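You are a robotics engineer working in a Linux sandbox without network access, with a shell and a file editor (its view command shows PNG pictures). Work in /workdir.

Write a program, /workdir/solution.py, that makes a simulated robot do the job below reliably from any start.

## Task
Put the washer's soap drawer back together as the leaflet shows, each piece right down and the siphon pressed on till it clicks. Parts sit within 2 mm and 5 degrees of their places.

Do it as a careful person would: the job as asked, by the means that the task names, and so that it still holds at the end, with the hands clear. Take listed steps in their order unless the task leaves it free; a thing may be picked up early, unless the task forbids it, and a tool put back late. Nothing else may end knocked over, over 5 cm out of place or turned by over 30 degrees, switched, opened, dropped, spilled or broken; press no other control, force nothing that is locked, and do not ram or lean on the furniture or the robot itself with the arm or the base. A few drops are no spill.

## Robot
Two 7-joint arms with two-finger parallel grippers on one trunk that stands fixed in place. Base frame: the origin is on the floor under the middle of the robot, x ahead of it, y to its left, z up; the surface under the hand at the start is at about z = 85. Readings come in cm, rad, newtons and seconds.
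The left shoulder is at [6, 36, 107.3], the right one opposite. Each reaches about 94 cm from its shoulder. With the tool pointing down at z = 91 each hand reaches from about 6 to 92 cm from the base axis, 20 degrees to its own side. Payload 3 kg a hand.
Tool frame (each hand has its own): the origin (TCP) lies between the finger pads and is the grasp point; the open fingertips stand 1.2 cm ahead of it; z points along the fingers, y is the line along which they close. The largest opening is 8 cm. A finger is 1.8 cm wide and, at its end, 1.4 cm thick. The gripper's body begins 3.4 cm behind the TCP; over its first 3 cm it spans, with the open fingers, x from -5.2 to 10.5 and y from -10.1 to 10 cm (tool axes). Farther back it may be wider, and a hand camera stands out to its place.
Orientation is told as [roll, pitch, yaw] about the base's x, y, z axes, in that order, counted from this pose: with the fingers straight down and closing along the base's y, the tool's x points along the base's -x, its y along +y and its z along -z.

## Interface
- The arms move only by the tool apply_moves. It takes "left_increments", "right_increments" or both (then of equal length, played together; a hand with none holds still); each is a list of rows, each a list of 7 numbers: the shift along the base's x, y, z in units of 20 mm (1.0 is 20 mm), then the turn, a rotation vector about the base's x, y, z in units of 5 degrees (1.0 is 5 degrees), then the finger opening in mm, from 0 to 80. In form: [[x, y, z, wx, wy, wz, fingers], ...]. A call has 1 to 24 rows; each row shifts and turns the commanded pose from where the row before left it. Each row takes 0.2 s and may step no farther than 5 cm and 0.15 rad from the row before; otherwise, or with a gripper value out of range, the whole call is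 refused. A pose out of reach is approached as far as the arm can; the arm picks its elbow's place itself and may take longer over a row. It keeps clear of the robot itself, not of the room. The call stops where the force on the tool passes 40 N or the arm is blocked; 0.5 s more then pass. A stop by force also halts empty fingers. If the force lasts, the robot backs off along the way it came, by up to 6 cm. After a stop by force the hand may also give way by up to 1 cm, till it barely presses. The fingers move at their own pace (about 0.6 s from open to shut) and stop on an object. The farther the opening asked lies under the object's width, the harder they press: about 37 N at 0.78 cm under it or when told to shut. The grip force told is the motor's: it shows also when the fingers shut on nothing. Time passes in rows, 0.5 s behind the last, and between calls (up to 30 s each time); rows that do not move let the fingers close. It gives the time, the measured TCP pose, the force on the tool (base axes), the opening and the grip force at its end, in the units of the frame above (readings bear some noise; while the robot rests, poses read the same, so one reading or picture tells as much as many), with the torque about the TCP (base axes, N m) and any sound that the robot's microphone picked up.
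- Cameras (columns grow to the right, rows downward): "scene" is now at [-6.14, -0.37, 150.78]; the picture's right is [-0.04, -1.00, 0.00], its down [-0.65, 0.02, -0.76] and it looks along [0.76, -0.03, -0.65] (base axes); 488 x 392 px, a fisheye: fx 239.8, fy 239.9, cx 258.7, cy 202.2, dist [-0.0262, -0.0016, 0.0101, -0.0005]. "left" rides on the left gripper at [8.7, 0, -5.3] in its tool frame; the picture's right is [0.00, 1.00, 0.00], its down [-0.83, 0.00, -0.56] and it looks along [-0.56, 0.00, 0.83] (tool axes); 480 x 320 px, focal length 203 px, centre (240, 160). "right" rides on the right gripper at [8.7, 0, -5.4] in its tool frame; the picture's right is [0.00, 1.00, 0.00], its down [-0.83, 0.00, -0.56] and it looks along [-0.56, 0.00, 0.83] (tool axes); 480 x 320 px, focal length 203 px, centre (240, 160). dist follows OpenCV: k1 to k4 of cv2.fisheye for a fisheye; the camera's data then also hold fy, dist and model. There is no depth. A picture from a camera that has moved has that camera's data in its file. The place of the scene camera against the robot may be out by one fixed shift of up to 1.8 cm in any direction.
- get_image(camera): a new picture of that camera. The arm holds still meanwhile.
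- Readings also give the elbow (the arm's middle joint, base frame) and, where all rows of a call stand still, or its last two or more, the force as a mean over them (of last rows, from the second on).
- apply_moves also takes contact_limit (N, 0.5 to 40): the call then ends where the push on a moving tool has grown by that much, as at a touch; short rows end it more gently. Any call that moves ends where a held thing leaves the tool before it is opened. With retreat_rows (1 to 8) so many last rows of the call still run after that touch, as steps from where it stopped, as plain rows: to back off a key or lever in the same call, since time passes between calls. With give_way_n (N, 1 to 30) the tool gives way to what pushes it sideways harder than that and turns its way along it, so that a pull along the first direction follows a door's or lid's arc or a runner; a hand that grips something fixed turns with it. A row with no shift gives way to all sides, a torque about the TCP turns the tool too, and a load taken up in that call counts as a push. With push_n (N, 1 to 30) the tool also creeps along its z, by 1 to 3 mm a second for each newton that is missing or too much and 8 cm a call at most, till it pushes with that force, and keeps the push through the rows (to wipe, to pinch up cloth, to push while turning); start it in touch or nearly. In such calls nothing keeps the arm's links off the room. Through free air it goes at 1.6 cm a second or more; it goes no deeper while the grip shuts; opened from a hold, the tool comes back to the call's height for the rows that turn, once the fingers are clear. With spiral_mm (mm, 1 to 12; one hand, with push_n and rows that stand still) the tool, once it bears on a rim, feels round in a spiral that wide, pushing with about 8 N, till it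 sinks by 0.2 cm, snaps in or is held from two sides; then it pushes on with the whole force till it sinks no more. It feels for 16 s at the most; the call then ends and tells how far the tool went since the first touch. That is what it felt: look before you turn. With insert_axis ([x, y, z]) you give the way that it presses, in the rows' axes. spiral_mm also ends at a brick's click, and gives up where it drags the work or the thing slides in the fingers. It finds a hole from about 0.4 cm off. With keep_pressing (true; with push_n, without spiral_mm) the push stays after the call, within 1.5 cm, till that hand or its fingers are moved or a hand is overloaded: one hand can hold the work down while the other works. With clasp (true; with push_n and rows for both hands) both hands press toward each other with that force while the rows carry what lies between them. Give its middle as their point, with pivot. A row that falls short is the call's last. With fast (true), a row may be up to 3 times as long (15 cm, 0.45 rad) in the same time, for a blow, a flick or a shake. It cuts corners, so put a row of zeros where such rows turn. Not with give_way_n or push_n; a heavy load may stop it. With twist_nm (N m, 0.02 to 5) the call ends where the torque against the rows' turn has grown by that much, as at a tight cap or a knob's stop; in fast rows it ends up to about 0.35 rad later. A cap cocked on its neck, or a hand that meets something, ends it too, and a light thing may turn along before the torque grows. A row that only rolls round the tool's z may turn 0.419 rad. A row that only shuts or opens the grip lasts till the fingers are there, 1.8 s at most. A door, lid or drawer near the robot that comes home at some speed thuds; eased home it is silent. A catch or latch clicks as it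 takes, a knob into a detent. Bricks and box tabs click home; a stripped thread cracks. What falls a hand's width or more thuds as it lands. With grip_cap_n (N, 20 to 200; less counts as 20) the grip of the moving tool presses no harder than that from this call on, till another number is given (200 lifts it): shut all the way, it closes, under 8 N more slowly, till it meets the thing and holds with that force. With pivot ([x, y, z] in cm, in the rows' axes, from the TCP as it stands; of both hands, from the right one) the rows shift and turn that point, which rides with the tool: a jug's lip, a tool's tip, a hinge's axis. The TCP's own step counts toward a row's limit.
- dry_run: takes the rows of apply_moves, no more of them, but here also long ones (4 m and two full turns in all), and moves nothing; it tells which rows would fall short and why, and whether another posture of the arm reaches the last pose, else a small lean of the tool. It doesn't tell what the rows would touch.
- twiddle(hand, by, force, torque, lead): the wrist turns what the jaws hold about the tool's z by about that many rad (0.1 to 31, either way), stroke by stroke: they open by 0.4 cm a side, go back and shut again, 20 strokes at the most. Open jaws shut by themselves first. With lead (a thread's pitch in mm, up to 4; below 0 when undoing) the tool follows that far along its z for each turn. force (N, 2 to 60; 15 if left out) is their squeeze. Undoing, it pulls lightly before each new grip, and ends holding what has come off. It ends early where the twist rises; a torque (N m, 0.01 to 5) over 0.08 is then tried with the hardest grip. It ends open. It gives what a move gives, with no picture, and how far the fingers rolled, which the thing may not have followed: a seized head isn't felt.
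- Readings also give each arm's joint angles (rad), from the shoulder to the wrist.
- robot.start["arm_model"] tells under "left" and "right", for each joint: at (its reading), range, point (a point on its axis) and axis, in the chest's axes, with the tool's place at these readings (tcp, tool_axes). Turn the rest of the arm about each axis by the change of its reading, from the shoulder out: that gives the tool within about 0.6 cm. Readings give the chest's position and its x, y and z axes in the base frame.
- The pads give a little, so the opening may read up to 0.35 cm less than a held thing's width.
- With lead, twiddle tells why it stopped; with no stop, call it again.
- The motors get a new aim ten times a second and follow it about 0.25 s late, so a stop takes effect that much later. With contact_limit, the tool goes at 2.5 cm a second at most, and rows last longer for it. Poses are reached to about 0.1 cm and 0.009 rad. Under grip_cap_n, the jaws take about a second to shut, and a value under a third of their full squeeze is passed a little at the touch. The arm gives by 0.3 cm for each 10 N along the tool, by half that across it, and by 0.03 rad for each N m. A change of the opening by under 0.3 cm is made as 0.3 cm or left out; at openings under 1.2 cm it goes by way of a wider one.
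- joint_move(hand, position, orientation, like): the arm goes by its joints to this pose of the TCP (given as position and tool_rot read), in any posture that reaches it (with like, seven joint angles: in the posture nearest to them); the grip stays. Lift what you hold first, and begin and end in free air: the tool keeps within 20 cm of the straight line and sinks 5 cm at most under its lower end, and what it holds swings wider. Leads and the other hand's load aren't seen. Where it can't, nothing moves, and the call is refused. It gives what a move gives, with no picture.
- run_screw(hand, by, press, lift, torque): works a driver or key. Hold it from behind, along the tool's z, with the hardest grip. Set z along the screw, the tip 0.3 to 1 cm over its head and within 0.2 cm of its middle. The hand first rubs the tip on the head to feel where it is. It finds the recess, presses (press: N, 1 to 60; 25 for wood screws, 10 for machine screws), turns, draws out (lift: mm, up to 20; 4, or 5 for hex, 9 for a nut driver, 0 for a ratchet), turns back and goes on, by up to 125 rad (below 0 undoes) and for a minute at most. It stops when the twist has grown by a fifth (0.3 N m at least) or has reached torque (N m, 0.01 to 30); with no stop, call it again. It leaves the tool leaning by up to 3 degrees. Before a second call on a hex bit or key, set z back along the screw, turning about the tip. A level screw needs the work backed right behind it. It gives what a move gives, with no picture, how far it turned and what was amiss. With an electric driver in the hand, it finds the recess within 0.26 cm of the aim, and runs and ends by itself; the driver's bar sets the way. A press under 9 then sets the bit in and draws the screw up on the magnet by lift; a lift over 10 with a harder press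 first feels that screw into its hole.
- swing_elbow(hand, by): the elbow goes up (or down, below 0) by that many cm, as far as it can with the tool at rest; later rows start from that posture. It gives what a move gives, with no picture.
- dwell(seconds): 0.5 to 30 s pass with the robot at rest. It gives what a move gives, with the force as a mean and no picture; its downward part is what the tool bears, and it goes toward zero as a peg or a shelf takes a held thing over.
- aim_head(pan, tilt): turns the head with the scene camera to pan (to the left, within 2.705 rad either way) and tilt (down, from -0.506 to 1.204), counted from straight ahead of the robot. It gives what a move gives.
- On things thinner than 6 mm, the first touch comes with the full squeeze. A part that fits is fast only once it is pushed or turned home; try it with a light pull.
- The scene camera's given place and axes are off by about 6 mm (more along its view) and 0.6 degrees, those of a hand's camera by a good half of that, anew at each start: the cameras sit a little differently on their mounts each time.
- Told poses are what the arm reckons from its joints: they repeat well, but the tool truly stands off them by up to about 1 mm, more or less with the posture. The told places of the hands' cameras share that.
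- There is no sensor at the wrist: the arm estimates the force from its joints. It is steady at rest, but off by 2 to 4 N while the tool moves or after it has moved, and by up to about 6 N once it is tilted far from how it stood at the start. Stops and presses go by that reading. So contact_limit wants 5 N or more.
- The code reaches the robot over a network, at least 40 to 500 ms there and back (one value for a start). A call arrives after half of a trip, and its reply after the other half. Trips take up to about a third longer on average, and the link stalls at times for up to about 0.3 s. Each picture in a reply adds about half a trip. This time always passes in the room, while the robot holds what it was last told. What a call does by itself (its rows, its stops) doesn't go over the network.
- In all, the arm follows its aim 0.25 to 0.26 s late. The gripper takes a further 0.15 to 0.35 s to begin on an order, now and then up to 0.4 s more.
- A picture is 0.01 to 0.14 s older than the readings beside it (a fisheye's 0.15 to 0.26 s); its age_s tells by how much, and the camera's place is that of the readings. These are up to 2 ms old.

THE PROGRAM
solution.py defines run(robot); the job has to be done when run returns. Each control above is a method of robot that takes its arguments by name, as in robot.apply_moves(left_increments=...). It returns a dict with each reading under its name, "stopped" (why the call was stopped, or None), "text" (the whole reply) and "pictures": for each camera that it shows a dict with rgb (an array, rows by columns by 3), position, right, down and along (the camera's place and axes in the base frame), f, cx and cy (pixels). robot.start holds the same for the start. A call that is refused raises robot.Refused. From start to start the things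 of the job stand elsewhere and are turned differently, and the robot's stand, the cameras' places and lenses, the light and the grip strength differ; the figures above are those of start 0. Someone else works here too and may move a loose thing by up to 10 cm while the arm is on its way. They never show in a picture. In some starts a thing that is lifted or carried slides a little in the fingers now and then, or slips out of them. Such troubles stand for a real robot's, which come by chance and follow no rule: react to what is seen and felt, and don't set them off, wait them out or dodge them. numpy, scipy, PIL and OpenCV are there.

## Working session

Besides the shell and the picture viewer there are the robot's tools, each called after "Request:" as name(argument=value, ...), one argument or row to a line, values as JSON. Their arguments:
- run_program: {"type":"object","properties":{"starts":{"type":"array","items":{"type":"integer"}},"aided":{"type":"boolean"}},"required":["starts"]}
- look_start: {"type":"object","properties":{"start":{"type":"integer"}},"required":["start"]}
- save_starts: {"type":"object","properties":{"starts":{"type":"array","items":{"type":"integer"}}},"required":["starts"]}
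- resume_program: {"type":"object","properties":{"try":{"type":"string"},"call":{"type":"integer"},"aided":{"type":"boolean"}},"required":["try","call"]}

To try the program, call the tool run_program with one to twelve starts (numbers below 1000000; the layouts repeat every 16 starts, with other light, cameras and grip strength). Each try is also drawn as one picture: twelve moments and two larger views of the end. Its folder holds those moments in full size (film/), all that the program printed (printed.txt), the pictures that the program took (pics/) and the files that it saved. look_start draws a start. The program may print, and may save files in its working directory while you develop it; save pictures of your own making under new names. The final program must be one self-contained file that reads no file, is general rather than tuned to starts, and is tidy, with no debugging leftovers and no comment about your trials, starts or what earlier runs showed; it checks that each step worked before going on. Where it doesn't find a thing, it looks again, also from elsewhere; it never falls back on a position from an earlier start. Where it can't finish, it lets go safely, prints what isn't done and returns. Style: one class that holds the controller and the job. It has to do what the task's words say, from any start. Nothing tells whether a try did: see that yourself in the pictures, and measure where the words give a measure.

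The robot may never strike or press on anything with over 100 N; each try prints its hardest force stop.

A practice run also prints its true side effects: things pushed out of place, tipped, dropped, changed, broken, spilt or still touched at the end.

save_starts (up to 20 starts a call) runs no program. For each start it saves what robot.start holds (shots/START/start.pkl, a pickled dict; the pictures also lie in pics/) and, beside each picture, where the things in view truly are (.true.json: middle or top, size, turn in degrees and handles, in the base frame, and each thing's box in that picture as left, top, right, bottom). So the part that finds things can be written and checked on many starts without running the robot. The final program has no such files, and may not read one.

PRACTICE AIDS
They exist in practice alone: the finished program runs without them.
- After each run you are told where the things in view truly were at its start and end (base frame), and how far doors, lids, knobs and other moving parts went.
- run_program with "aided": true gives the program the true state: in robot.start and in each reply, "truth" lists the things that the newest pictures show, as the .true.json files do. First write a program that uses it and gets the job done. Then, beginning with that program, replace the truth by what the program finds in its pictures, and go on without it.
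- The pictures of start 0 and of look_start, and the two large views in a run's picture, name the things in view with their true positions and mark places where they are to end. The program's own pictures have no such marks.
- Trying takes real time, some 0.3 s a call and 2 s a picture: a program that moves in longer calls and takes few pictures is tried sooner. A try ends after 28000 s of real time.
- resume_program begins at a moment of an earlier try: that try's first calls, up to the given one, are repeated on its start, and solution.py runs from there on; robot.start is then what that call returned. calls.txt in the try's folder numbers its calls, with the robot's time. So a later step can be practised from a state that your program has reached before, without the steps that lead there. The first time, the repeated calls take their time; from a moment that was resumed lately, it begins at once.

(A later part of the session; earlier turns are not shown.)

Request:
run_program(
  starts=[8001,8018,8035,8052,8069,8086,8103,8120,8137,8154],
  aided=false,
)

```text
start 8001: the program ran to its end; ended at 720 s after 392 calls; force stops 0; side effects: none; picture: runs/043_start8001/film.png
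truly, at the start (base frame, cm): liquid gate middle [75.3, 21.5, 89.4], turned -90.0 degrees; drawer divider middle [83.8, 21.5, 89.4], turned -90.0 degrees; softener cover middle [75.2, -11.9, 87.3], turned -46.0 degrees; drawer front middle [81.3, 28.7, 89.6], turned -49.0 degrees; softener siphon middle [81.5, -20.8, 87.0], turned 6.0 degrees; laundry brush middle [76.0, 43.0, 87.1], turned -80.0 degrees; soap drawer shell middle [80.5, 4.8, 88.6], turned -90.0 degrees; leaflet middle [96.7, 20.0, 99.7], turned -90.0 degrees; drawer kit board middle [80.5, 6.0, 86.2], turned -90.0 degrees; button blank middle [76.0, -43.0, 85.9], turned -90.0 degrees; button press lever middle [104.3, -10.1, 114.2], turned to -0.0 degrees (shut 0.0, open 45.0); laundry soap bar middle [76.0, 60.0, 86.7], turned -75.0 degrees; belt buckle middle [80.5, -44.0, 85.7], turned -90.0 degrees; button blank middle [76.0, -47.0, 85.9], turned -90.0 degrees; button tray middle [78.0, -47.0, 86.2], turned -90.0 degrees
truly, at the end (base frame, cm): liquid gate middle [78.1, 1.3, 89.8], turned -90.0 degrees; drawer divider middle [83.5, 4.8, 89.8], turned -90.0 degrees; softener cover middle [83.4, -0.4, 91.7], turned -90.0 degrees; drawer front middle [80.4, 15.3, 89.8], turned -90.0 degrees; softener siphon middle [83.5, -2.4, 90.1], turned 20.0 degrees; laundry brush middle [76.0, 43.0, 87.1], turned -80.0 degrees; button blank middle [76.0, -43.0, 85.9], turned -90.0 degrees; button blank middle [76.0, -47.0, 85.9], turned -90.0 degrees; laundry soap bar middle [76.0, 60.0, 86.7], turned -75.0 degrees; button blank middle [76.0, -51.0, 85.9], turned -90.0 degrees; button tray middle [78.0, -47.0, 86.2], turned -90.0 degrees; belt buckle middle [80.5, -44.0, 85.7], turned -90.0 degrees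; belt buckle middle [80.5, -50.0, 85.7], turned -90.0 degrees; ink pad middle [76.5, -63.0, 85.8], turned -90.0 degrees
truly, parts that move: button press lever turns from 0 (shut) to 45 (open) degrees: -0 at the start, -0 to -0 on the way, -0 at the end; press ram slides from 0 (shut) to 52 (open) mm: -0 at the start, -0 to -0 on the way, -0 at the end; ultrasonic timer turns from 0 (shut) to 270 (open) degrees: 0 at the start, 0 to 0 on the way, 0 at the end; laundry scale tare button slides from 0 (shut) to 2 (open) mm: -0 at the start, -0 to -0 on the way, -0 at the end; sealer arm turns from -28 (shut) to 0 (open) degrees: -28 at the start, -28 to -28 on the way, -28 at the end; printer switch turns from 0 (shut) to 50 (open) degrees: -0 at the start, -0 to -0 on the way, -0 at the end; till drawer slides from 0 (shut) to 140 (open) mm: 0 at the start, 0 to 0 on the way, 0 at the end
Setback: the fingers missed the siphon.
The drawer is back together.

start 8018: the program ran to its end; ended at 550 s after 307 calls; force stops 0; side effects: none; picture: runs/043_start8018/film.png
truly, at the start (base frame, cm): liquid gate middle [65.3, 21.5, 89.4], turned -90.0 degrees; drawer divider middle [73.8, 21.5, 89.4], turned -90.0 degrees; softener cover middle [64.1, -22.9, 87.2], turned -51.0 degrees; drawer front middle [72.5, 28.9, 89.6], turned -56.0 degrees; softener siphon middle [78.9, -4.5, 87.0], turned 86.0 degrees; button press lever middle [94.3, -10.1, 114.2], turned to -0.0 degrees (shut 0.0, open 45.0); laundry brush middle [66.0, 43.0, 87.1], turned -80.0 degrees; soap drawer shell middle [70.5, 4.8, 88.6], turned -90.0 degrees; press ram middle [95.0, -7.0, 99.8], slid to -0.0 (shut 0.0, open 5.2); drawer kit board middle [70.5, 6.0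, 86.2], turned -90.0 degrees; button blank middle [66.0, -43.0, 85.9], turned -90.0 degrees; laundry soap bar middle [66.0, 60.0, 86.7], turned -75.0 degrees; ultrasonic timer middle [90.7, -31.5, 89.6], turned to 0.0 degrees (shut 0.0, open 270.0); belt buckle middle [70.5, -44.0, 85.7], turned -90.0 degrees; leaflet middle [86.7, 20.0, 99.7], turned -90.0 degrees; button blank middle [66.0, -47.0, 85.9], turned -90.0 degrees
truly, at the end (base frame, cm): liquid gate middle [68.1, 1.2, 89.8], turned -90.0 degrees; drawer divider middle [73.5, 4.7, 89.8], turned -90.0 degrees; softener cover middle [73.4, -0.4, 91.7], turned -90.0 degrees; drawer front middle [70.5, 15.2, 89.8], turned -90.0 degrees; softener siphon middle [73.5, -2.5, 90.1], turned -171.0 degrees; laundry brush middle [66.0, 43.0, 87.1], turned -80.0 degrees; button blank middle [66.0, -43.0, 85.9], turned -90.0 degrees; laundry soap bar middle [66.0, 60.0, 86.7], turned -75.0 degrees; button blank middle [66.0, -47.0, 85.9], turned -90.0 degrees; button tray middle [68.0, -47.0, 86.2], turned -90.0 degrees; button blank middle [66.0, -51.0, 85.9], turned -90.0 degrees; belt buckle middle [70.5, -44.0, 85.7], turned -90.0 degrees; belt buckle middle [70.5, -50.0, 85.7], turned -90.0 degrees; ink pad middle [66.5, -63.0, 85.8], turned -90.0 degrees; plastic jug middle [68.0, 75.9, 91.3], turned 90.0 degrees
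truly, parts that move: button press lever turns from 0 (shut) to 45 (open) degrees: -0 at the start, -0 to -0 on the way, -0 at the end; press ram slides from 0 (shut) to 52 (open) mm: -0 at the start, -0 to -0 on the way, -0 at the end; ultrasonic timer turns from 0 (shut) to 270 (open) degrees: 0 at the start, 0 to 0 on the way, 0 at the end; laundry scale tare button slides from 0 (shut) to 2 (open) mm: -0 at the start, -0 to -0 on the way, -0 at the end; sealer arm turns from -28 (shut) to 0 (open) degrees: -28 at the start, -28 to -28 on the way, -28 at the end; printer switch turns from 0 (shut) to 50 (open) degrees: -0 at the start, -0 to -0 on the way, -0 at the end
The drawer is back together.

start 8035: the program ran to its end; ended at 771 s after 382 calls; force stops 0; side effects: none; picture: runs/043_start8035/film.png
truly, at the start (base frame, cm): liquid gate middle [65.3, 11.5, 89.4], turned -90.0 degrees; drawer divider middle [73.8, 11.5, 89.4], turned -90.0 degrees; softener cover middle [63.3, -31.2, 87.4], turned 46.0 degrees; drawer front middle [62.3, 20.7, 89.6], turned -68.0 degrees; softener siphon middle [87.3, -27.5, 85.9], turned -11.0 degrees; leaflet middle [86.7, 10.0, 99.7], turned -90.0 degrees; laundry brush middle [66.0, 33.0, 87.1], turned -80.0 degrees; soap drawer shell middle [70.5, -5.2, 88.6], turned -90.0 degrees; print key middle [96.0, 37.0, 95.7], slid to -0.0 (shut 0.0, open 0.3); drawer kit board middle [70.5, -4.0, 86.2], turned -90.0 degrees; laundry soap bar middle [66.0, 50.0, 86.7], turned -75.0 degrees; button press lever middle [94.3, -20.1, 114.2], turned to -0.0 degrees (shut 0.0, open 45.0); button blank middle [66.0, -53.0, 85.9], turned -90.0 degrees
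truly, at the end (base frame, cm): liquid gate middle [68.2, -8.7, 89.8], turned -90.0 degrees; drawer divider middle [73.5, -5.3, 89.8], turned -90.0 degrees; softener cover middle [73.6, -10.3, 91.7], turned -90.0 degrees; drawer front middle [70.4, 5.3, 89.8], turned -90.0 degrees; softener siphon middle [73.5, -12.4, 90.1], turned 7.0 degrees; laundry brush middle [66.0, 33.0, 87.1], turned -80.0 degrees; button blank middle [66.0, -53.0, 85.9], turned -90.0 degrees; laundry soap bar middle [66.0, 50.0, 86.7], turned -75.0 degrees; button blank middle [66.0, -57.0, 85.9], turned -90.0 degrees; button tray middle [68.0, -57.0, 86.2], turned -90.0 degrees; button blank middle [66.0, -61.0, 85.9], turned -90.0 degrees; belt buckle middle [70.5, -54.0, 85.7], turned -90.0 degrees; belt buckle middle [70.5, -60.0, 85.7], turned -90.0 degrees; ink pad middle [66.5, -73.0, 85.8], turned -90.0 degrees; plastic jug middle [68.0, 65.9, 91.3], turned 90.0 degrees
truly, parts that move: print key slides from 0 (shut) to 3 (open) mm: -0 at the start, -0 to -0 on the way, -0 at the end; button press lever turns from 0 (shut) to 45 (open) degrees: -0 at the start, -0 to -0 on the way, -0 at the end; laundry scale tare button slides from 0 (shut) to 2 (open) mm: -0 at the start, -0 to -0 on the way, -0 at the end; press ram slides from 0 (shut) to 52 (open) mm: -0 at the start, -0 to -0 on the way, -0 at the end; ultrasonic timer turns from 0 (shut) to 270 (open) degrees: 0 at the start, 0 to 0 on the way, 0 at the end; sealer arm turns from -28 (shut) to 0 (open) degrees: -28 at the start, -28 to -28 on the way, -28 at the end; printer switch turns from 0 (shut) to 50 (open) degrees: -0 at the start, -0 to -0 on the way, -0 at the end; till key 1 slides from 0 (shut) to 3 (open)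 mm: -0 at the start, -0 to -0 on the way, -0 at the end
The drawer is back together.

start 8052: the program ran to its end; ended at 676 s after 363 calls; force stops 0; side effects: none; picture: runs/043_start8052/film.png
truly, at the start (base frame, cm): liquid gate middle [60.3, 6.5, 89.4], turned -90.0 degrees; drawer divider middle [68.8, 6.5, 89.4], turned -90.0 degrees; softener cover middle [64.8, -35.1, 87.3], turned -104.0 degrees; drawer front middle [54.7, 10.0, 89.4], turned -86.0 degrees; softener siphon middle [73.6, -24.4, 87.0], turned 134.0 degrees; leaflet middle [81.7, 5.0, 99.7], turned -90.0 degrees; laundry brush middle [61.0, 28.0, 87.1], turned -80.0 degrees; soap drawer shell middle [65.5, -10.2, 88.6], turned -90.0 degrees; drawer kit board middle [65.5, -9.0, 86.2], turned -90.0 degrees; button press lever middle [89.3, -25.1, 114.2], turned to -0.0 degrees (shut 0.0, open 45.0); laundry soap bar middle [61.0, 45.0, 86.7], turned -75.0 degrees; press ram middle [90.0, -22.0, 99.8], slid to -0.0 (shut 0.0, open 5.2); button blank middle [61.0, -58.0, 85.9], turned -90.0 degrees; belt buckle middle [65.5, -59.0, 85.7], turned -90.0 degrees; button blank middle [61.0, -62.0, 85.9], turned -90.0 degrees; ultrasonic timer middle [85.7, -46.5, 89.6], turned to 0.0 degrees (shut 0.0, open 270.0)
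truly, at the end (base frame, cm): liquid gate middle [63.1, -13.6, 89.8], turned 91.0 degrees; drawer divider middle [68.4, -10.1, 89.8], turned -89.0 degrees; softener cover middle [68.4, -15.2, 91.7], turned -89.0 degrees; drawer front middle [65.4, 0.4, 89.8], turned -90.0 degrees; softener siphon middle [68.4, -17.3, 90.1], turned 169.0 degrees; laundry brush middle [61.0, 28.0, 87.1], turned -80.0 degrees; button blank middle [61.0, -58.0, 85.9], turned -90.0 degrees; laundry soap bar middle [61.0, 45.0, 86.7], turned -75.0 degrees; button blank middle [61.0, -62.0, 85.9], turned -90.0 degrees; button tray middle [63.0, -62.0, 86.2], turned -90.0 degrees; button blank middle [61.0, -66.0, 85.9], turned -90.0 degrees; belt buckle middle [65.5, -59.0, 85.7], turned -90.0 degrees; belt buckle middle [65.5, -65.0, 85.7], turned -90.0 degrees; ink pad middle [61.5, -78.0, 85.8], turned -90.0 degrees; plastic jug middle [63.0, 60.9, 91.3], turned 90.0 degrees; ultrasonic timer middle [85.7, -46.5, 89.6], turned to 0.0 degrees (shut 0.0, open 270.0)
truly, parts that move: button press lever turns from 0 (shut) to 45 (open) degrees: -0 at the start, -0 to -0 on the way, -0 at the end; press ram slides from 0 (shut) to 52 (open) mm: -0 at the start, -0 to -0 on the way, -0 at the end; ultrasonic timer turns from 0 (shut) to 270 (open) degrees: 0 at the start, 0 to 0 on the way, 0 at the end; laundry scale tare button slides from 0 (shut) to 2 (open) mm: -0 at the start, -0 to -0 on the way, -0 at the end; till key 2 slides from 0 (shut) to 3 (open) mm: -0 at the start, -0 to -0 on the way, -0 at the end; sealer arm turns from -28 (shut) to 0 (open) degrees: -28 at the start, -28 to -28 on the way, -28 at the end; printer switch turns from 0 (shut) to 50 (open) degrees: -0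 at the start, -0 to -0 on the way, -0 at the end
Setback: the gate has slid in the fingers.
Setback: the fingers missed the cover.
Setback: the cover has slid in the fingers.
The drawer is back together.

start 8069: the program ran to its end; ended at 626 s after 373 calls; force stops 0; side effects: none; picture: runs/043_start8069/film.png
truly, at the start (base frame, cm): liquid gate middle [60.3, 21.5, 89.4], turned -90.0 degrees; drawer divider middle [68.8, 21.5, 89.4], turned -90.0 degrees; softener cover middle [64.3, -22.2, 87.3], turned -75.0 degrees; drawer front middle [60.0, 28.4, 89.6], turned -104.0 degrees; softener siphon middle [67.7, -9.4, 87.0], turned 64.0 degrees; button press lever middle [89.3, -10.1, 114.2], turned to -0.0 degrees (shut 0.0, open 45.0); laundry brush middle [61.0, 43.0, 87.1], turned -80.0 degrees; press ram middle [90.0, -7.0, 99.8], slid to -0.0 (shut 0.0, open 5.2); leaflet middle [81.7, 20.0, 99.7], turned -90.0 degrees; laundry soap bar middle [61.0, 60.0, 86.7], turned -75.0 degrees; soap drawer shell middle [65.5, 4.8, 88.6], turned -90.0 degrees; ultrasonic timer middle [85.7, -31.5, 89.6], turned to 0.0 degrees (shut 0.0, open 270.0); drawer kit board middle [65.5, 6.0, 86.2], turned -90.0 degrees; print key middle [91.0, 47.0, 95.7], slid to -0.0 (shut 0.0, open 0.3); button blank middle [61.0, -43.0, 85.9], turned -90.0 degrees; belt buckle middle [65.5, -44.0, 85.7], turned -90.0 degrees
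truly, at the end (base frame, cm): liquid gate middle [63.2, 1.5, 89.8], turned -89.0 degrees; drawer divider middle [68.5, 5.0, 89.8], turned -89.0 degrees; softener cover middle [68.6, -0.2, 91.7], turned -90.0 degrees; drawer front middle [65.4, 15.4, 89.8], turned -90.0 degrees; softener siphon middle [68.6, -2.2, 90.1], turned -176.0 degrees; laundry brush middle [61.0, 43.0, 87.1], turned -80.0 degrees; button blank middle [61.0, -43.0, 85.9], turned -90.0 degrees; laundry soap bar middle [61.0, 60.0, 86.7], turned -75.0 degrees; button blank middle [61.0, -47.0, 85.9], turned -90.0 degrees; button tray middle [63.0, -47.0, 86.2], turned -90.0 degrees; button blank middle [61.0, -51.0, 85.9], turned -90.0 degrees; belt buckle middle [65.5, -44.0, 85.7], turned -90.0 degrees; belt buckle middle [65.5, -50.0, 85.7], turned -90.0 degrees; ink pad middle [61.5, -63.0, 85.8], turned -90.0 degrees; plastic jug middle [63.0, 75.9, 91.3], turned 90.0 degrees; ultrasonic timer middle [85.7, -31.5, 89.6], turned to 0.0 degrees (shut 0.0, open 270.0)
truly, parts that move: button press lever turns from 0 (shut) to 45 (open) degrees: -0 at the start, -0 to -0 on the way, -0 at the end; press ram slides from 0 (shut) to 52 (open) mm: -0 at the start, -0 to -0 on the way, -0 at the end; ultrasonic timer turns from 0 (shut) to 270 (open) degrees: 0 at the start, 0 to 0 on the way, 0 at the end; print key slides from 0 (shut) to 3 (open) mm: -0 at the start, -0 to -0 on the way, -0 at the end; till key 1 slides from 0 (shut) to 3 (open) mm: -0 at the start, -0 to -0 on the way, -0 at the end; till key 4 slides from 0 (shut) to 3 (open) mm: -0 at the start, -0 to -0 on the way, -0 at the end; laundry scale tare button slides from 0 (shut) to 2 (open) mm: -0 at the start, -0 to -0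 on the way, -0 at the end; sealer arm turns from -28 (shut) to 0 (open) degrees: -28 at the start, -28 to -28 on the way, -28 at the end
Setback: the gate has not gone home.
The drawer is back together.

start 8086: the program ran to its end; ended at 808 s after 430 calls; force stops 0; side effects: none; picture: runs/043_start8086/film.png
truly, at the start (base frame, cm): liquid gate middle [65.3, 11.5, 89.4], turned -90.0 degrees; drawer divider middle [73.8, 11.5, 89.4], turned -90.0 degrees; softener cover middle [68.2, -31.3, 87.3], turned -23.0 degrees; drawer front middle [75.7, 21.7, 89.6], turned 170.0 degrees; softener siphon middle [85.5, -17.4, 85.9], turned -129.0 degrees; laundry brush middle [66.0, 33.0, 87.1], turned -80.0 degrees; soap drawer shell middle [70.5, -5.2, 88.6], turned -90.0 degrees; leaflet middle [86.7, 10.0, 99.7], turned -90.0 degrees; drawer kit board middle [70.5, -4.0, 86.2], turned -90.0 degrees; laundry soap bar middle [66.0, 50.0, 86.7], turned -75.0 degrees; press ram middle [95.0, -17.0, 99.8], slid to -0.0 (shut 0.0, open 5.2); print key middle [96.0, 37.0, 95.7], slid to -0.0 (shut 0.0, open 0.3); printer switch middle [96.3, 43.0, 96.5], turned to -0.0 degrees (shut 0.0, open 50.0); button blank middle [66.0, -53.0, 85.9], turned -90.0 degrees; laundry scale tare button middle [83.7, 54.6, 88.1], slid to -0.0 (shut 0.0, open 0.2); belt buckle middle [70.5, -54.0, 85.7], turned -90.0 degrees
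truly, at the end (base frame, cm): liquid gate middle [68.1, -8.7, 89.8], turned -90.0 degrees; drawer divider middle [73.5, -5.1, 89.8], turned -90.0 degrees; softener cover middle [73.6, -10.3, 91.7], turned -90.0 degrees; drawer front middle [70.5, 5.3, 89.8], turned -90.0 degrees; softener siphon middle [73.5, -12.4, 90.1], turned 30.0 degrees; laundry brush middle [66.0, 33.0, 87.1], turned -80.0 degrees; button blank middle [66.0, -53.0, 85.9], turned -90.0 degrees; button blank middle [66.0, -57.0, 85.9], turned -90.0 degrees; laundry soap bar middle [66.0, 50.0, 86.7], turned -75.0 degrees; button tray middle [68.0, -57.0, 86.2], turned -90.0 degrees; button blank middle [66.0, -61.0, 85.9], turned -90.0 degrees; belt buckle middle [70.5, -54.0, 85.7], turned -90.0 degrees; belt buckle middle [70.5, -60.0, 85.7], turned -90.0 degrees; ink pad middle [66.5, -73.0, 85.8], turned -90.0 degrees; plastic jug middle [68.0, 65.9, 91.3], turned 90.0 degrees
truly, parts that move: press ram slides from 0 (shut) to 52 (open) mm: -0 at the start, -0 to -0 on the way, -0 at the end; print key slides from 0 (shut) to 3 (open) mm: -0 at the start, -0 to -0 on the way, -0 at the end; printer switch turns from 0 (shut) to 50 (open) degrees: -0 at the start, -0 to -0 on the way, -0 at the end; laundry scale tare button slides from 0 (shut) to 2 (open) mm: -0 at the start, -0 to -0 on the way, -0 at the end; button press lever turns from 0 (shut) to 45 (open) degrees: -0 at the start, -0 to -0 on the way, -0 at the end; ultrasonic timer turns from 0 (shut) to 270 (open) degrees: 0 at the start, 0 to 0 on the way, 0 at the end; sealer arm turns from -28 (shut) to 0 (open) degrees: -28 at the start, -28 to -28 on the way, -28 at the end; till drawer slides from 0 (shut) to 140 (open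) mm: 0 at the start, 0 to 0 on the way, 0 at the end
Setback: the cover has slipped out of the fingers.
Setback: the front has slid in the fingers.
The drawer is back together.

start 8103: the program ran to its end; ended at 805 s after 416 calls; force stops 0; side effects: none; picture: runs/043_start8103/film.png
truly, at the start (base frame, cm): liquid gate middle [65.3, 16.5, 89.4], turned -90.0 degrees; drawer divider middle [73.8, 16.5, 89.4], turned -90.0 degrees; softener cover middle [72.5, -20.5, 87.3], turned 12.0 degrees; drawer front middle [64.1, 23.8, 89.6], turned 124.0 degrees; softener siphon middle [82.1, -19.3, 86.4], turned 116.0 degrees; laundry brush middle [66.0, 38.0, 87.1], turned -80.0 degrees; laundry soap bar middle [66.0, 55.0, 86.7], turned -75.0 degrees; button blank middle [66.0, -48.0, 85.9], turned -90.0 degrees; button press lever middle [94.3, -15.1, 114.2], turned to -0.0 degrees (shut 0.0, open 45.0); leaflet middle [86.7, 15.0, 99.7], turned -90.0 degrees; soap drawer shell middle [70.5, -0.2, 88.6], turned -90.0 degrees; belt buckle middle [70.5, -49.0, 85.7], turned -90.0 degrees; button blank middle [66.0, -52.0, 85.9], turned -90.0 degrees; button tray middle [68.0, -52.0, 86.2], turned -90.0 degrees; drawer kit board middle [70.5, 1.0, 86.2], turned -90.0 degrees; press ram middle [95.0, -12.0, 99.8], slid to -0.0 (shut 0.0, open 5.2)
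truly, at the end (base frame, cm): liquid gate middle [68.2, -3.8, 89.8], turned -89.0 degrees; drawer divider middle [73.5, -0.2, 89.8], turned -90.0 degrees; softener cover middle [73.6, -5.3, 91.7], turned -90.0 degrees; drawer front middle [70.5, 10.3, 89.8], turned -90.0 degrees; softener siphon middle [73.6, -7.4, 90.1], turned -87.0 degrees; laundry brush middle [66.0, 38.0, 87.1], turned -80.0 degrees; button blank middle [66.0, -48.0, 85.9], turned -90.0 degrees; laundry soap bar middle [66.0, 55.0, 86.7], turned -75.0 degrees; button blank middle [66.0, -52.0, 85.9], turned -90.0 degrees; button tray middle [68.0, -52.0, 86.2], turned -90.0 degrees; button blank middle [66.0, -56.0, 85.9], turned -90.0 degrees; belt buckle middle [70.5, -49.0, 85.7], turned -90.0 degrees; belt buckle middle [70.5, -55.0, 85.7], turned -90.0 degrees; ink pad middle [66.5, -68.0, 85.8], turned -90.0 degrees; plastic jug middle [68.0, 70.9, 91.3], turned 90.0 degrees
truly, parts that move: button press lever turns from 0 (shut) to 45 (open) degrees: -0 at the start, -0 to -0 on the way, -0 at the end; press ram slides from 0 (shut) to 52 (open) mm: -0 at the start, -0 to -0 on the way, -0 at the end; laundry scale tare button slides from 0 (shut) to 2 (open) mm: -0 at the start, -0 to -0 on the way, -0 at the end; ultrasonic timer turns from 0 (shut) to 270 (open) degrees: 0 at the start, 0 to 0 on the way, 0 at the end; sealer arm turns from -28 (shut) to 0 (open) degrees: -28 at the start, -28 to -28 on the way, -28 at the end; sealer heat dial turns from 0 (shut) to 240 (open) degrees: 0 at the start, 0 to 0 on the way, 0 at the end; till key 1 slides from 0 (shut) to 3 (open) mm: -0 at the start, -0 to -0 on the way, -0 at the end; till drawer slides from 0 (shut) to 140 (open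) mm: 0 at the start, 0 to 0 on the way, 0 at the end
Setback: not where it was: siphon.
The drawer is back together.

start 8120: the program ran to its end; ended at 574 s after 307 calls; force stops 0; side effects: none; picture: runs/043_start8120/film.png
truly, at the start (base frame, cm): liquid gate middle [65.3, 21.5, 89.4], turned -90.0 degrees; drawer divider middle [73.8, 21.5, 89.4], turned -90.0 degrees; softener cover middle [62.9, -12.3, 87.3], turned -108.0 degrees; drawer front middle [70.0, 29.0, 89.6], turned -64.0 degrees; softener siphon middle [79.5, -10.2, 87.0], turned 102.0 degrees; laundry brush middle [66.0, 43.0, 87.1], turned -80.0 degrees; soap drawer shell middle [70.5, 4.8, 88.6], turned -90.0 degrees; drawer kit board middle [70.5, 6.0, 86.2], turned -90.0 degrees; button press lever middle [94.3, -10.1, 114.2], turned to -0.0 degrees (shut 0.0, open 45.0); laundry soap bar middle [66.0, 60.0, 86.7], turned -75.0 degrees; leaflet middle [86.7, 20.0, 99.7], turned -90.0 degrees
truly, at the end (base frame, cm): liquid gate middle [68.2, 1.3, 89.8], turned 90.0 degrees; drawer divider middle [73.5, 4.8, 89.8], turned -90.0 degrees; softener cover middle [73.4, -0.3, 91.7], turned -90.0 degrees; drawer front middle [70.5, 15.2, 89.8], turned -90.0 degrees; softener siphon middle [73.5, -2.4, 90.1], turned -165.0 degrees; laundry brush middle [66.0, 43.0, 87.1], turned -80.0 degrees; button blank middle [66.0, -43.0, 85.9], turned -90.0 degrees; laundry soap bar middle [66.0, 60.0, 86.7], turned -75.0 degrees; button blank middle [66.0, -47.0, 85.9], turned -90.0 degrees; button tray middle [68.0, -47.0, 86.2], turned -90.0 degrees; button blank middle [66.0, -51.0, 85.9], turned -90.0 degrees; belt buckle middle [70.5, -44.0, 85.7], turned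 -90.0 degrees; belt buckle middle [70.5, -50.0, 85.7], turned -90.0 degrees; ink pad middle [66.5, -63.0, 85.8], turned -90.0 degrees; plastic jug middle [68.0, 75.9, 91.3], turned 90.0 degrees; paid stamp middle [66.0, -73.0, 88.9], turned -90.0 degrees
truly, parts that move: button press lever turns from 0 (shut) to 45 (open) degrees: -0 at the start, -0 to -0 on the way, -0 at the end; laundry scale tare button slides from 0 (shut) to 2 (open) mm: -0 at the start, -0 to -0 on the way, -0 at the end; press ram slides from 0 (shut) to 52 (open) mm: -0 at the start, -0 to -0 on the way, -0 at the end; ultrasonic timer turns from 0 (shut) to 270 (open) degrees: 0 at the start, 0 to 0 on the way, 0 at the end; till key 3 slides from 0 (shut) to 3 (open) mm: -0 at the start, -0 to -0 on the way, -0 at the end; sealer arm turns from -28 (shut) to 0 (open) degrees: -28 at the start, -28 to -28 on the way, -28 at the end; printer switch turns from 0 (shut) to 50 (open) degrees: -0 at the start, -0 to -0 on the way, -0 at the end
The drawer is back together.

start 8137: the program ran to its end; ended at 831 s after 363 calls; force stops 0; side effects: none; picture: runs/043_start8137/film.png
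truly, at the start (base frame, cm): liquid gate middle [65.3, 16.5, 89.4], turned -90.0 degrees; drawer divider middle [73.8, 16.5, 89.4], turned -90.0 degrees; softener cover middle [80.6, -19.7, 87.2], turned 154.0 degrees; drawer front middle [66.5, 25.4, 89.6], turned -88.0 degrees; softener siphon middle [61.4, -20.3, 87.0], turned 110.0 degrees; laundry brush middle [66.0, 38.0, 87.1], turned -80.0 degrees; button press lever middle [94.3, -15.1, 114.2], turned to -0.0 degrees (shut 0.0, open 45.0); button blank middle [66.0, -48.0, 85.9], turned -90.0 degrees; belt buckle middle [70.5, -49.0, 85.7], turned -90.0 degrees; button blank middle [66.0, -52.0, 85.9], turned -90.0 degrees; button tray middle [68.0, -52.0, 86.2], turned -90.0 degrees; leaflet middle [86.7, 15.0, 99.7], turned -90.0 degrees; soap drawer shell middle [70.5, -0.2, 88.6], turned -90.0 degrees; button blank middle [66.0, -56.0, 85.9], turned -90.0 degrees; press ram middle [95.0, -12.0, 99.8], slid to -0.0 (shut 0.0, open 5.2); ultrasonic timer middle [90.7, -36.5, 89.6], turned to 0.0 degrees (shut 0.0, open 270.0)
truly, at the end (base frame, cm): liquid gate middle [68.2, -3.7, 89.8], turned -89.0 degrees; drawer divider middle [73.6, -0.1, 89.8], turned -89.0 degrees; softener cover middle [73.5, -5.3, 91.7], turned -89.0 degrees; drawer front middle [70.4, 10.3, 89.8], turned -89.0 degrees; softener siphon middle [73.6, -7.4, 90.1], turned 83.0 degrees; laundry brush middle [66.0, 38.0, 87.1], turned -80.0 degrees; button blank middle [66.0, -48.0, 85.9], turned -90.0 degrees; laundry soap bar middle [66.0, 55.0, 86.7], turned -75.0 degrees; button blank middle [66.0, -52.0, 85.9], turned -90.0 degrees; button tray middle [68.0, -52.0, 86.2], turned -90.0 degrees; button blank middle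 [66.0, -56.0, 85.9], turned -90.0 degrees; belt buckle middle [70.5, -49.0, 85.7], turned -90.0 degrees; belt buckle middle [70.5, -55.0, 85.7], turned -90.0 degrees; ink pad middle [66.5, -68.0, 85.8], turned -90.0 degrees; plastic jug middle [68.0, 70.9, 91.3], turned 90.0 degrees
truly, parts that move: button press lever turns from 0 (shut) to 45 (open) degrees: -0 at the start, -0 to -0 on the way, -0 at the end; press ram slides from 0 (shut) to 52 (open) mm: -0 at the start, -0 to -0 on the way, -0 at the end; ultrasonic timer turns from 0 (shut) to 270 (open) degrees: 0 at the start, 0 to 0 on the way, 0 at the end; laundry scale tare button slides from 0 (shut) to 2 (open) mm: -0 at the start, -0 to -0 on the way, -0 at the end; sealer arm turns from -28 (shut) to 0 (open) degrees: -28 at the start, -28 to -28 on the way, -28 at the end; printer switch turns from 0 (shut) to 50 (open) degrees: -0 at the start, -0 to -0 on the way, -0 at the end; till drawer slides from 0 (shut) to 140 (open) mm: 0 at the start, 0 to 0 on the way, 0 at the end
Setback: the fingers missed the siphon.
The drawer is back together.

start 8154: the program ran to its end; ended at 1015 s after 507 calls; force stops 0; side effects: none; picture: runs/043_start8154/film.png
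truly, at the start (base frame, cm): liquid gate middle [60.3, 21.5, 89.4], turned -90.0 degrees; drawer divider middle [68.8, 21.5, 89.4], turned -90.0 degrees; softener cover middle [57.0, -16.8, 87.3], turned -136.0 degrees; drawer front middle [62.6, 26.1, 89.6], turned 78.0 degrees; softener siphon middle [67.6, -16.4, 87.0], turned -171.0 degrees; soap drawer shell middle [65.5, 4.8, 88.6], turned -90.0 degrees; drawer kit board middle [65.5, 6.0, 86.2], turned -90.0 degrees; laundry brush middle [61.0, 43.0, 87.1], turned -80.0 degrees; press ram middle [90.0, -7.0, 99.8], slid to -0.0 (shut 0.0, open 5.2); leaflet middle [81.7, 20.0, 99.7], turned -90.0 degrees; laundry soap bar middle [61.0, 60.0, 86.7], turned -75.0 degrees; button blank middle [61.0, -43.0, 85.9], turned -90.0 degrees; belt buckle middle [65.5, -44.0, 85.7], turned -90.0 degrees; button blank middle [61.0, -47.0, 85.9], turned -90.0 degrees; print key middle [91.0, 47.0, 95.7], slid to -0.0 (shut 0.0, open 0.3); button tray middle [63.0, -47.0, 86.2], turned -90.0 degrees
truly, at the end (base frame, cm): liquid gate middle [63.2, 1.2, 89.8], turned -89.0 degrees; drawer divider middle [68.5, 4.7, 89.8], turned -90.0 degrees; softener cover middle [68.6, -0.6, 91.7], turned -90.0 degrees; drawer front middle [65.6, 15.1, 89.8], turned -90.0 degrees; softener siphon middle [68.6, -2.5, 90.1], turned -89.0 degrees; laundry brush middle [61.0, 43.0, 87.1], turned -80.0 degrees; button blank middle [61.0, -43.0, 85.9], turned -90.0 degrees; laundry soap bar middle [61.0, 60.0, 86.7], turned -75.0 degrees; button blank middle [61.0, -47.0, 85.9], turned -90.0 degrees; button tray middle [63.0, -47.0, 86.2], turned -90.0 degrees; button blank middle [61.0, -51.0, 85.9], turned -90.0 degrees; belt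 buckle middle [65.5, -44.0, 85.7], turned -90.0 degrees; belt buckle middle [65.5, -50.0, 85.7], turned -90.0 degrees; ink pad middle [61.5, -63.0, 85.8], turned -90.0 degrees; plastic jug middle [63.0, 75.9, 91.3], turned 90.0 degrees; ultrasonic timer middle [85.7, -31.5, 89.6], turned to 0.0 degrees (shut 0.0, open 270.0)
truly, parts that move: press ram slides from 0 (shut) to 52 (open) mm: -0 at the start, -0 to -0 on the way, -0 at the end; print key slides from 0 (shut) to 3 (open) mm: -0 at the start, -0 to -0 on the way, -0 at the end; laundry scale tare button slides from 0 (shut) to 2 (open) mm: -0 at the start, -0 to -0 on the way, -0 at the end; button press lever turns from 0 (shut) to 45 (open) degrees: -0 at the start, -0 to -0 on the way, -0 at the end; ultrasonic timer turns from 0 (shut) to 270 (open) degrees: 0 at the start, 0 to 0 on the way, 0 at the end; sealer arm turns from -28 (shut) to 0 (open) degrees: -28 at the start, -28 to -28 on the way, -28 at the end
Setback: the siphon has slid in the fingers.
Setback: the front has slipped out of the fingers.
Setback: the front has slipped out of the fingers.
The drawer is back together.
```

```bash
cd /workdir; for d in runs/043_start*; do echo "$d snaps: $(grep -ci 'snap' $d/calls.txt) thuds: $(grep -ci 'thud' $d/calls.txt)"; done; ls runs/043_start8001; sed -n 1,3p runs/043_start8001/calls.txt | cut -c1-300
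```

```text
runs/043_start8001 snaps: 0 thuds: 0
runs/043_start8018 snaps: 0 thuds: 0
runs/043_start8035 snaps: 0 thuds: 0
runs/043_start8052 snaps: 0 thuds: 0
runs/043_start8069 snaps: 0 thuds: 0
runs/043_start8086 snaps: 0 thuds: 0
runs/043_start8103 snaps: 0 thuds: 0
runs/043_start8120 snaps: 0 thuds: 0
runs/043_start8137 snaps: 0 thuds: 0
runs/043_start8154 snaps: 0 thuds: 0
calls.txt
film
film.png
pics
printed.txt
solution.py
1 2.2 s apply_moves
2 4.0 s apply_moves
3 6.2 s apply_moves
```

View /workdir/runs/043_start8154/film.png

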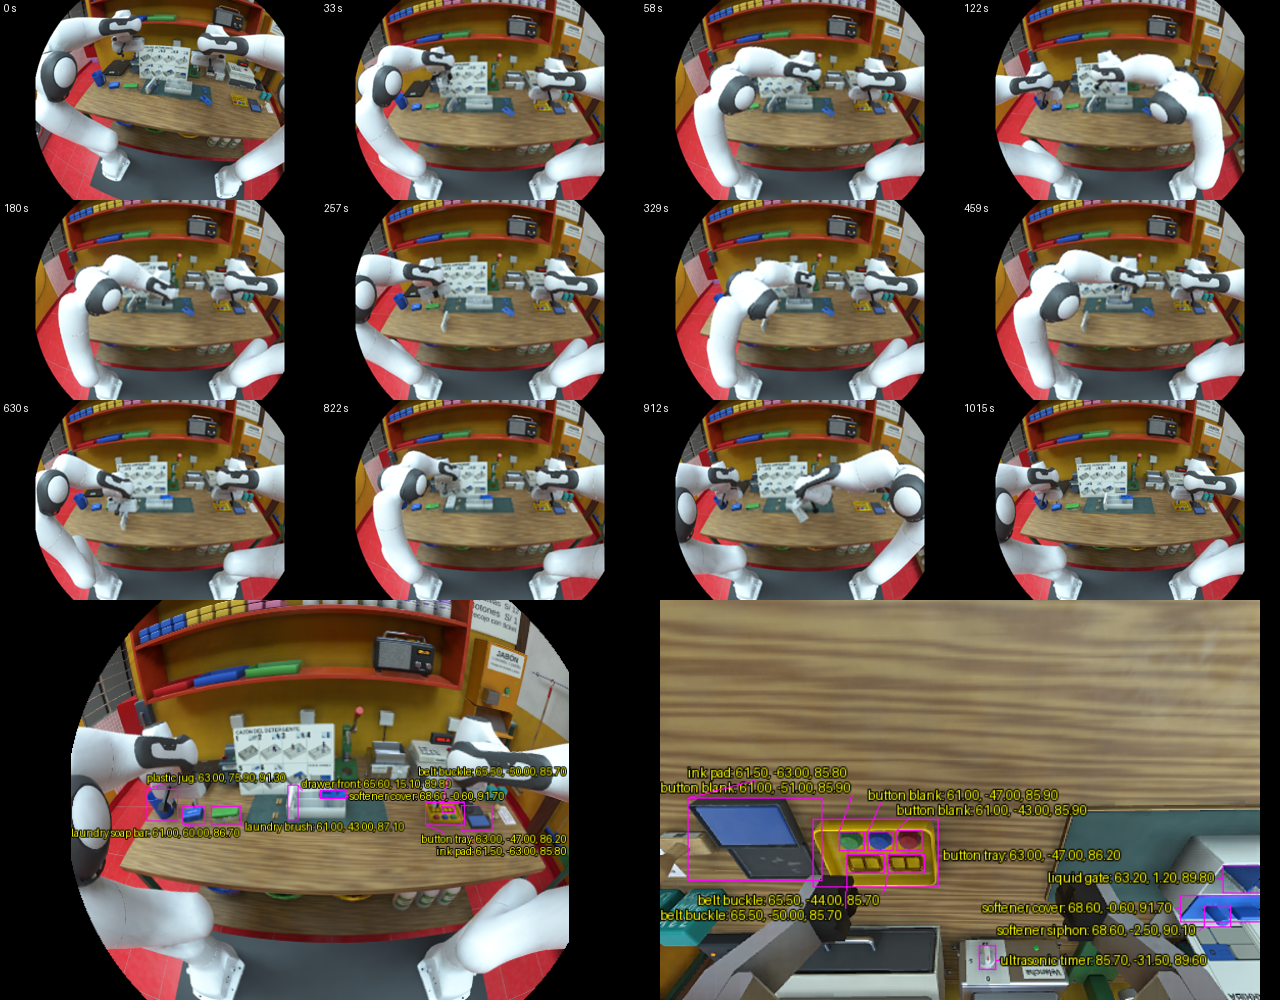

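```bash
cd /workdir && grep -n -i "snap\|click" solution.py; echo; sed -n '/def press_siphon/,/^    def [a-z_]*(self/p' solution.py | head -60; echo ....; tail -75 solution.py
```

```text
451:        self.clicked = False
875:            self.clicked |= bool(self.held) and self.held.name == "siphon" and "snap" in self.state["text"]
1585:        """Presses the held piece down, a little harder each time, till it clicks or bears the full push."""
1587:            self.clicked |= self.state[f"{hand}_force"][2] > FULL_PUSH
1588:            if not self.clicked:
1590:        return self.clicked
1625:            home = self.lower(hand, over_seat(0), slack=0.7) and self.press(hand) or self.clicked
1649:        for piece in [piece for piece in self.done if piece != "siphon"]:  # that one has told by its click
1691:        if self.clicked if name == "siphon" else self.mismatch(name, self.places[name], self.seat(name)) < AMISS:

....
        for piece in ORDER:
            if piece not in self.places:
                return self.search(piece)
        if self.clicked if name == "siphon" else self.mismatch(name, self.places[name], self.seat(name)) < AMISS:
            return self.inspect(name)
        if self.misses.count(name) >= MISSES_PER_PLACE and (way := self.sliding(name)):
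            return self.slide(way)
        endings = self.endings(name)
        way = self.route(name, self.places[name], endings)
        return self.pick(way) if way else self.make_room(name, endings)

    def make_room(self, name, endings):
        """Takes up or slides a piece that is in the way, or the piece itself, or at last one near it."""
        loose = [piece for piece in reversed(ORDER) if piece not in (name, *self.done)]
        if not any(self.endings(name, without=loose).values()):
            return self.draw_back()
        blocking = [piece for piece in loose
                    if self.route(name, self.places[name], self.endings(name, [piece]), without=[piece])]
        itself, cramped = ([name], name) if any(endings.values()) else ([], "shell")
        near = [piece for piece in loose if np.linalg.norm(self.middle(piece) - self.middle(cramped)) < 16]
        for to_take, to_slide in ((blocking + itself, itself + blocking), (near, near)):
            for piece in to_take:
                if ways := self.takings(piece, self.places[piece]):
                    return self.pick(ways[0])
            for piece in to_slide:
                if way := self.sliding(piece):
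                    return self.slide(way)
        self.reserve /= 3
        self.lose(name)
        raise (RuntimeError if self.reserve > 0.1 else LookupError)(f"there is no way to take the {name}")

    def attempt(self, step, *arguments):
        """Does a step; returns whether it went well, and tells the trouble if not."""
        try:
            step(*arguments)
            return True
        except (RuntimeError, self.robot.Refused) as trouble:
            print(f"Setback: {trouble}.")
            if self.held:
                self.held.mishaps += 1
            return False

    def assemble(self):
        steps = dict.fromkeys(ORDER, 0)
        while name := next((piece for piece in ORDER if piece not in self.done), None):
            steps[name] += 1
            if steps[name] > STEPS_PER_PIECE:
                raise LookupError(f"no way was found to fit the {name}")
            self.attempt(self.advance, name)

    def set_down(self):
        """Lowers the held piece till something bears it, and lets go."""
        hand = self.held.hand
        self.feel(hand, shift(z=TABLE_HEIGHT - self.aim[hand][2, 3]) @ self.aim[hand], limit=6)
        self.let_go(min(self.held.grasp.width + 1.2, WIDE_OPEN))

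    def run(self):
        """Does the job, and in any case ends with empty hands, clear of the work."""
        try:
            if not any(self.attempt(self.survey, np.array([23, 28]) + farther) for farther in (0, 4, -3)):
                raise LookupError("the drawer is not to be found")
            self.assemble()
        except LookupError as trouble:
            print(f"Giving up: {trouble}.")
        for release in (self.lay_aside, self.set_down):
            if self.held:
                self.attempt(release)
        for hand in SIDES if self.places else ():
            self.attempt(self.park, hand)
        missing = [name for name in ORDER if name not in self.done]
        print(f"Not done: {', '.join(missing)}." if missing else "The drawer is back together.")


def run(robot):
    DrawerJob(robot).run()
```

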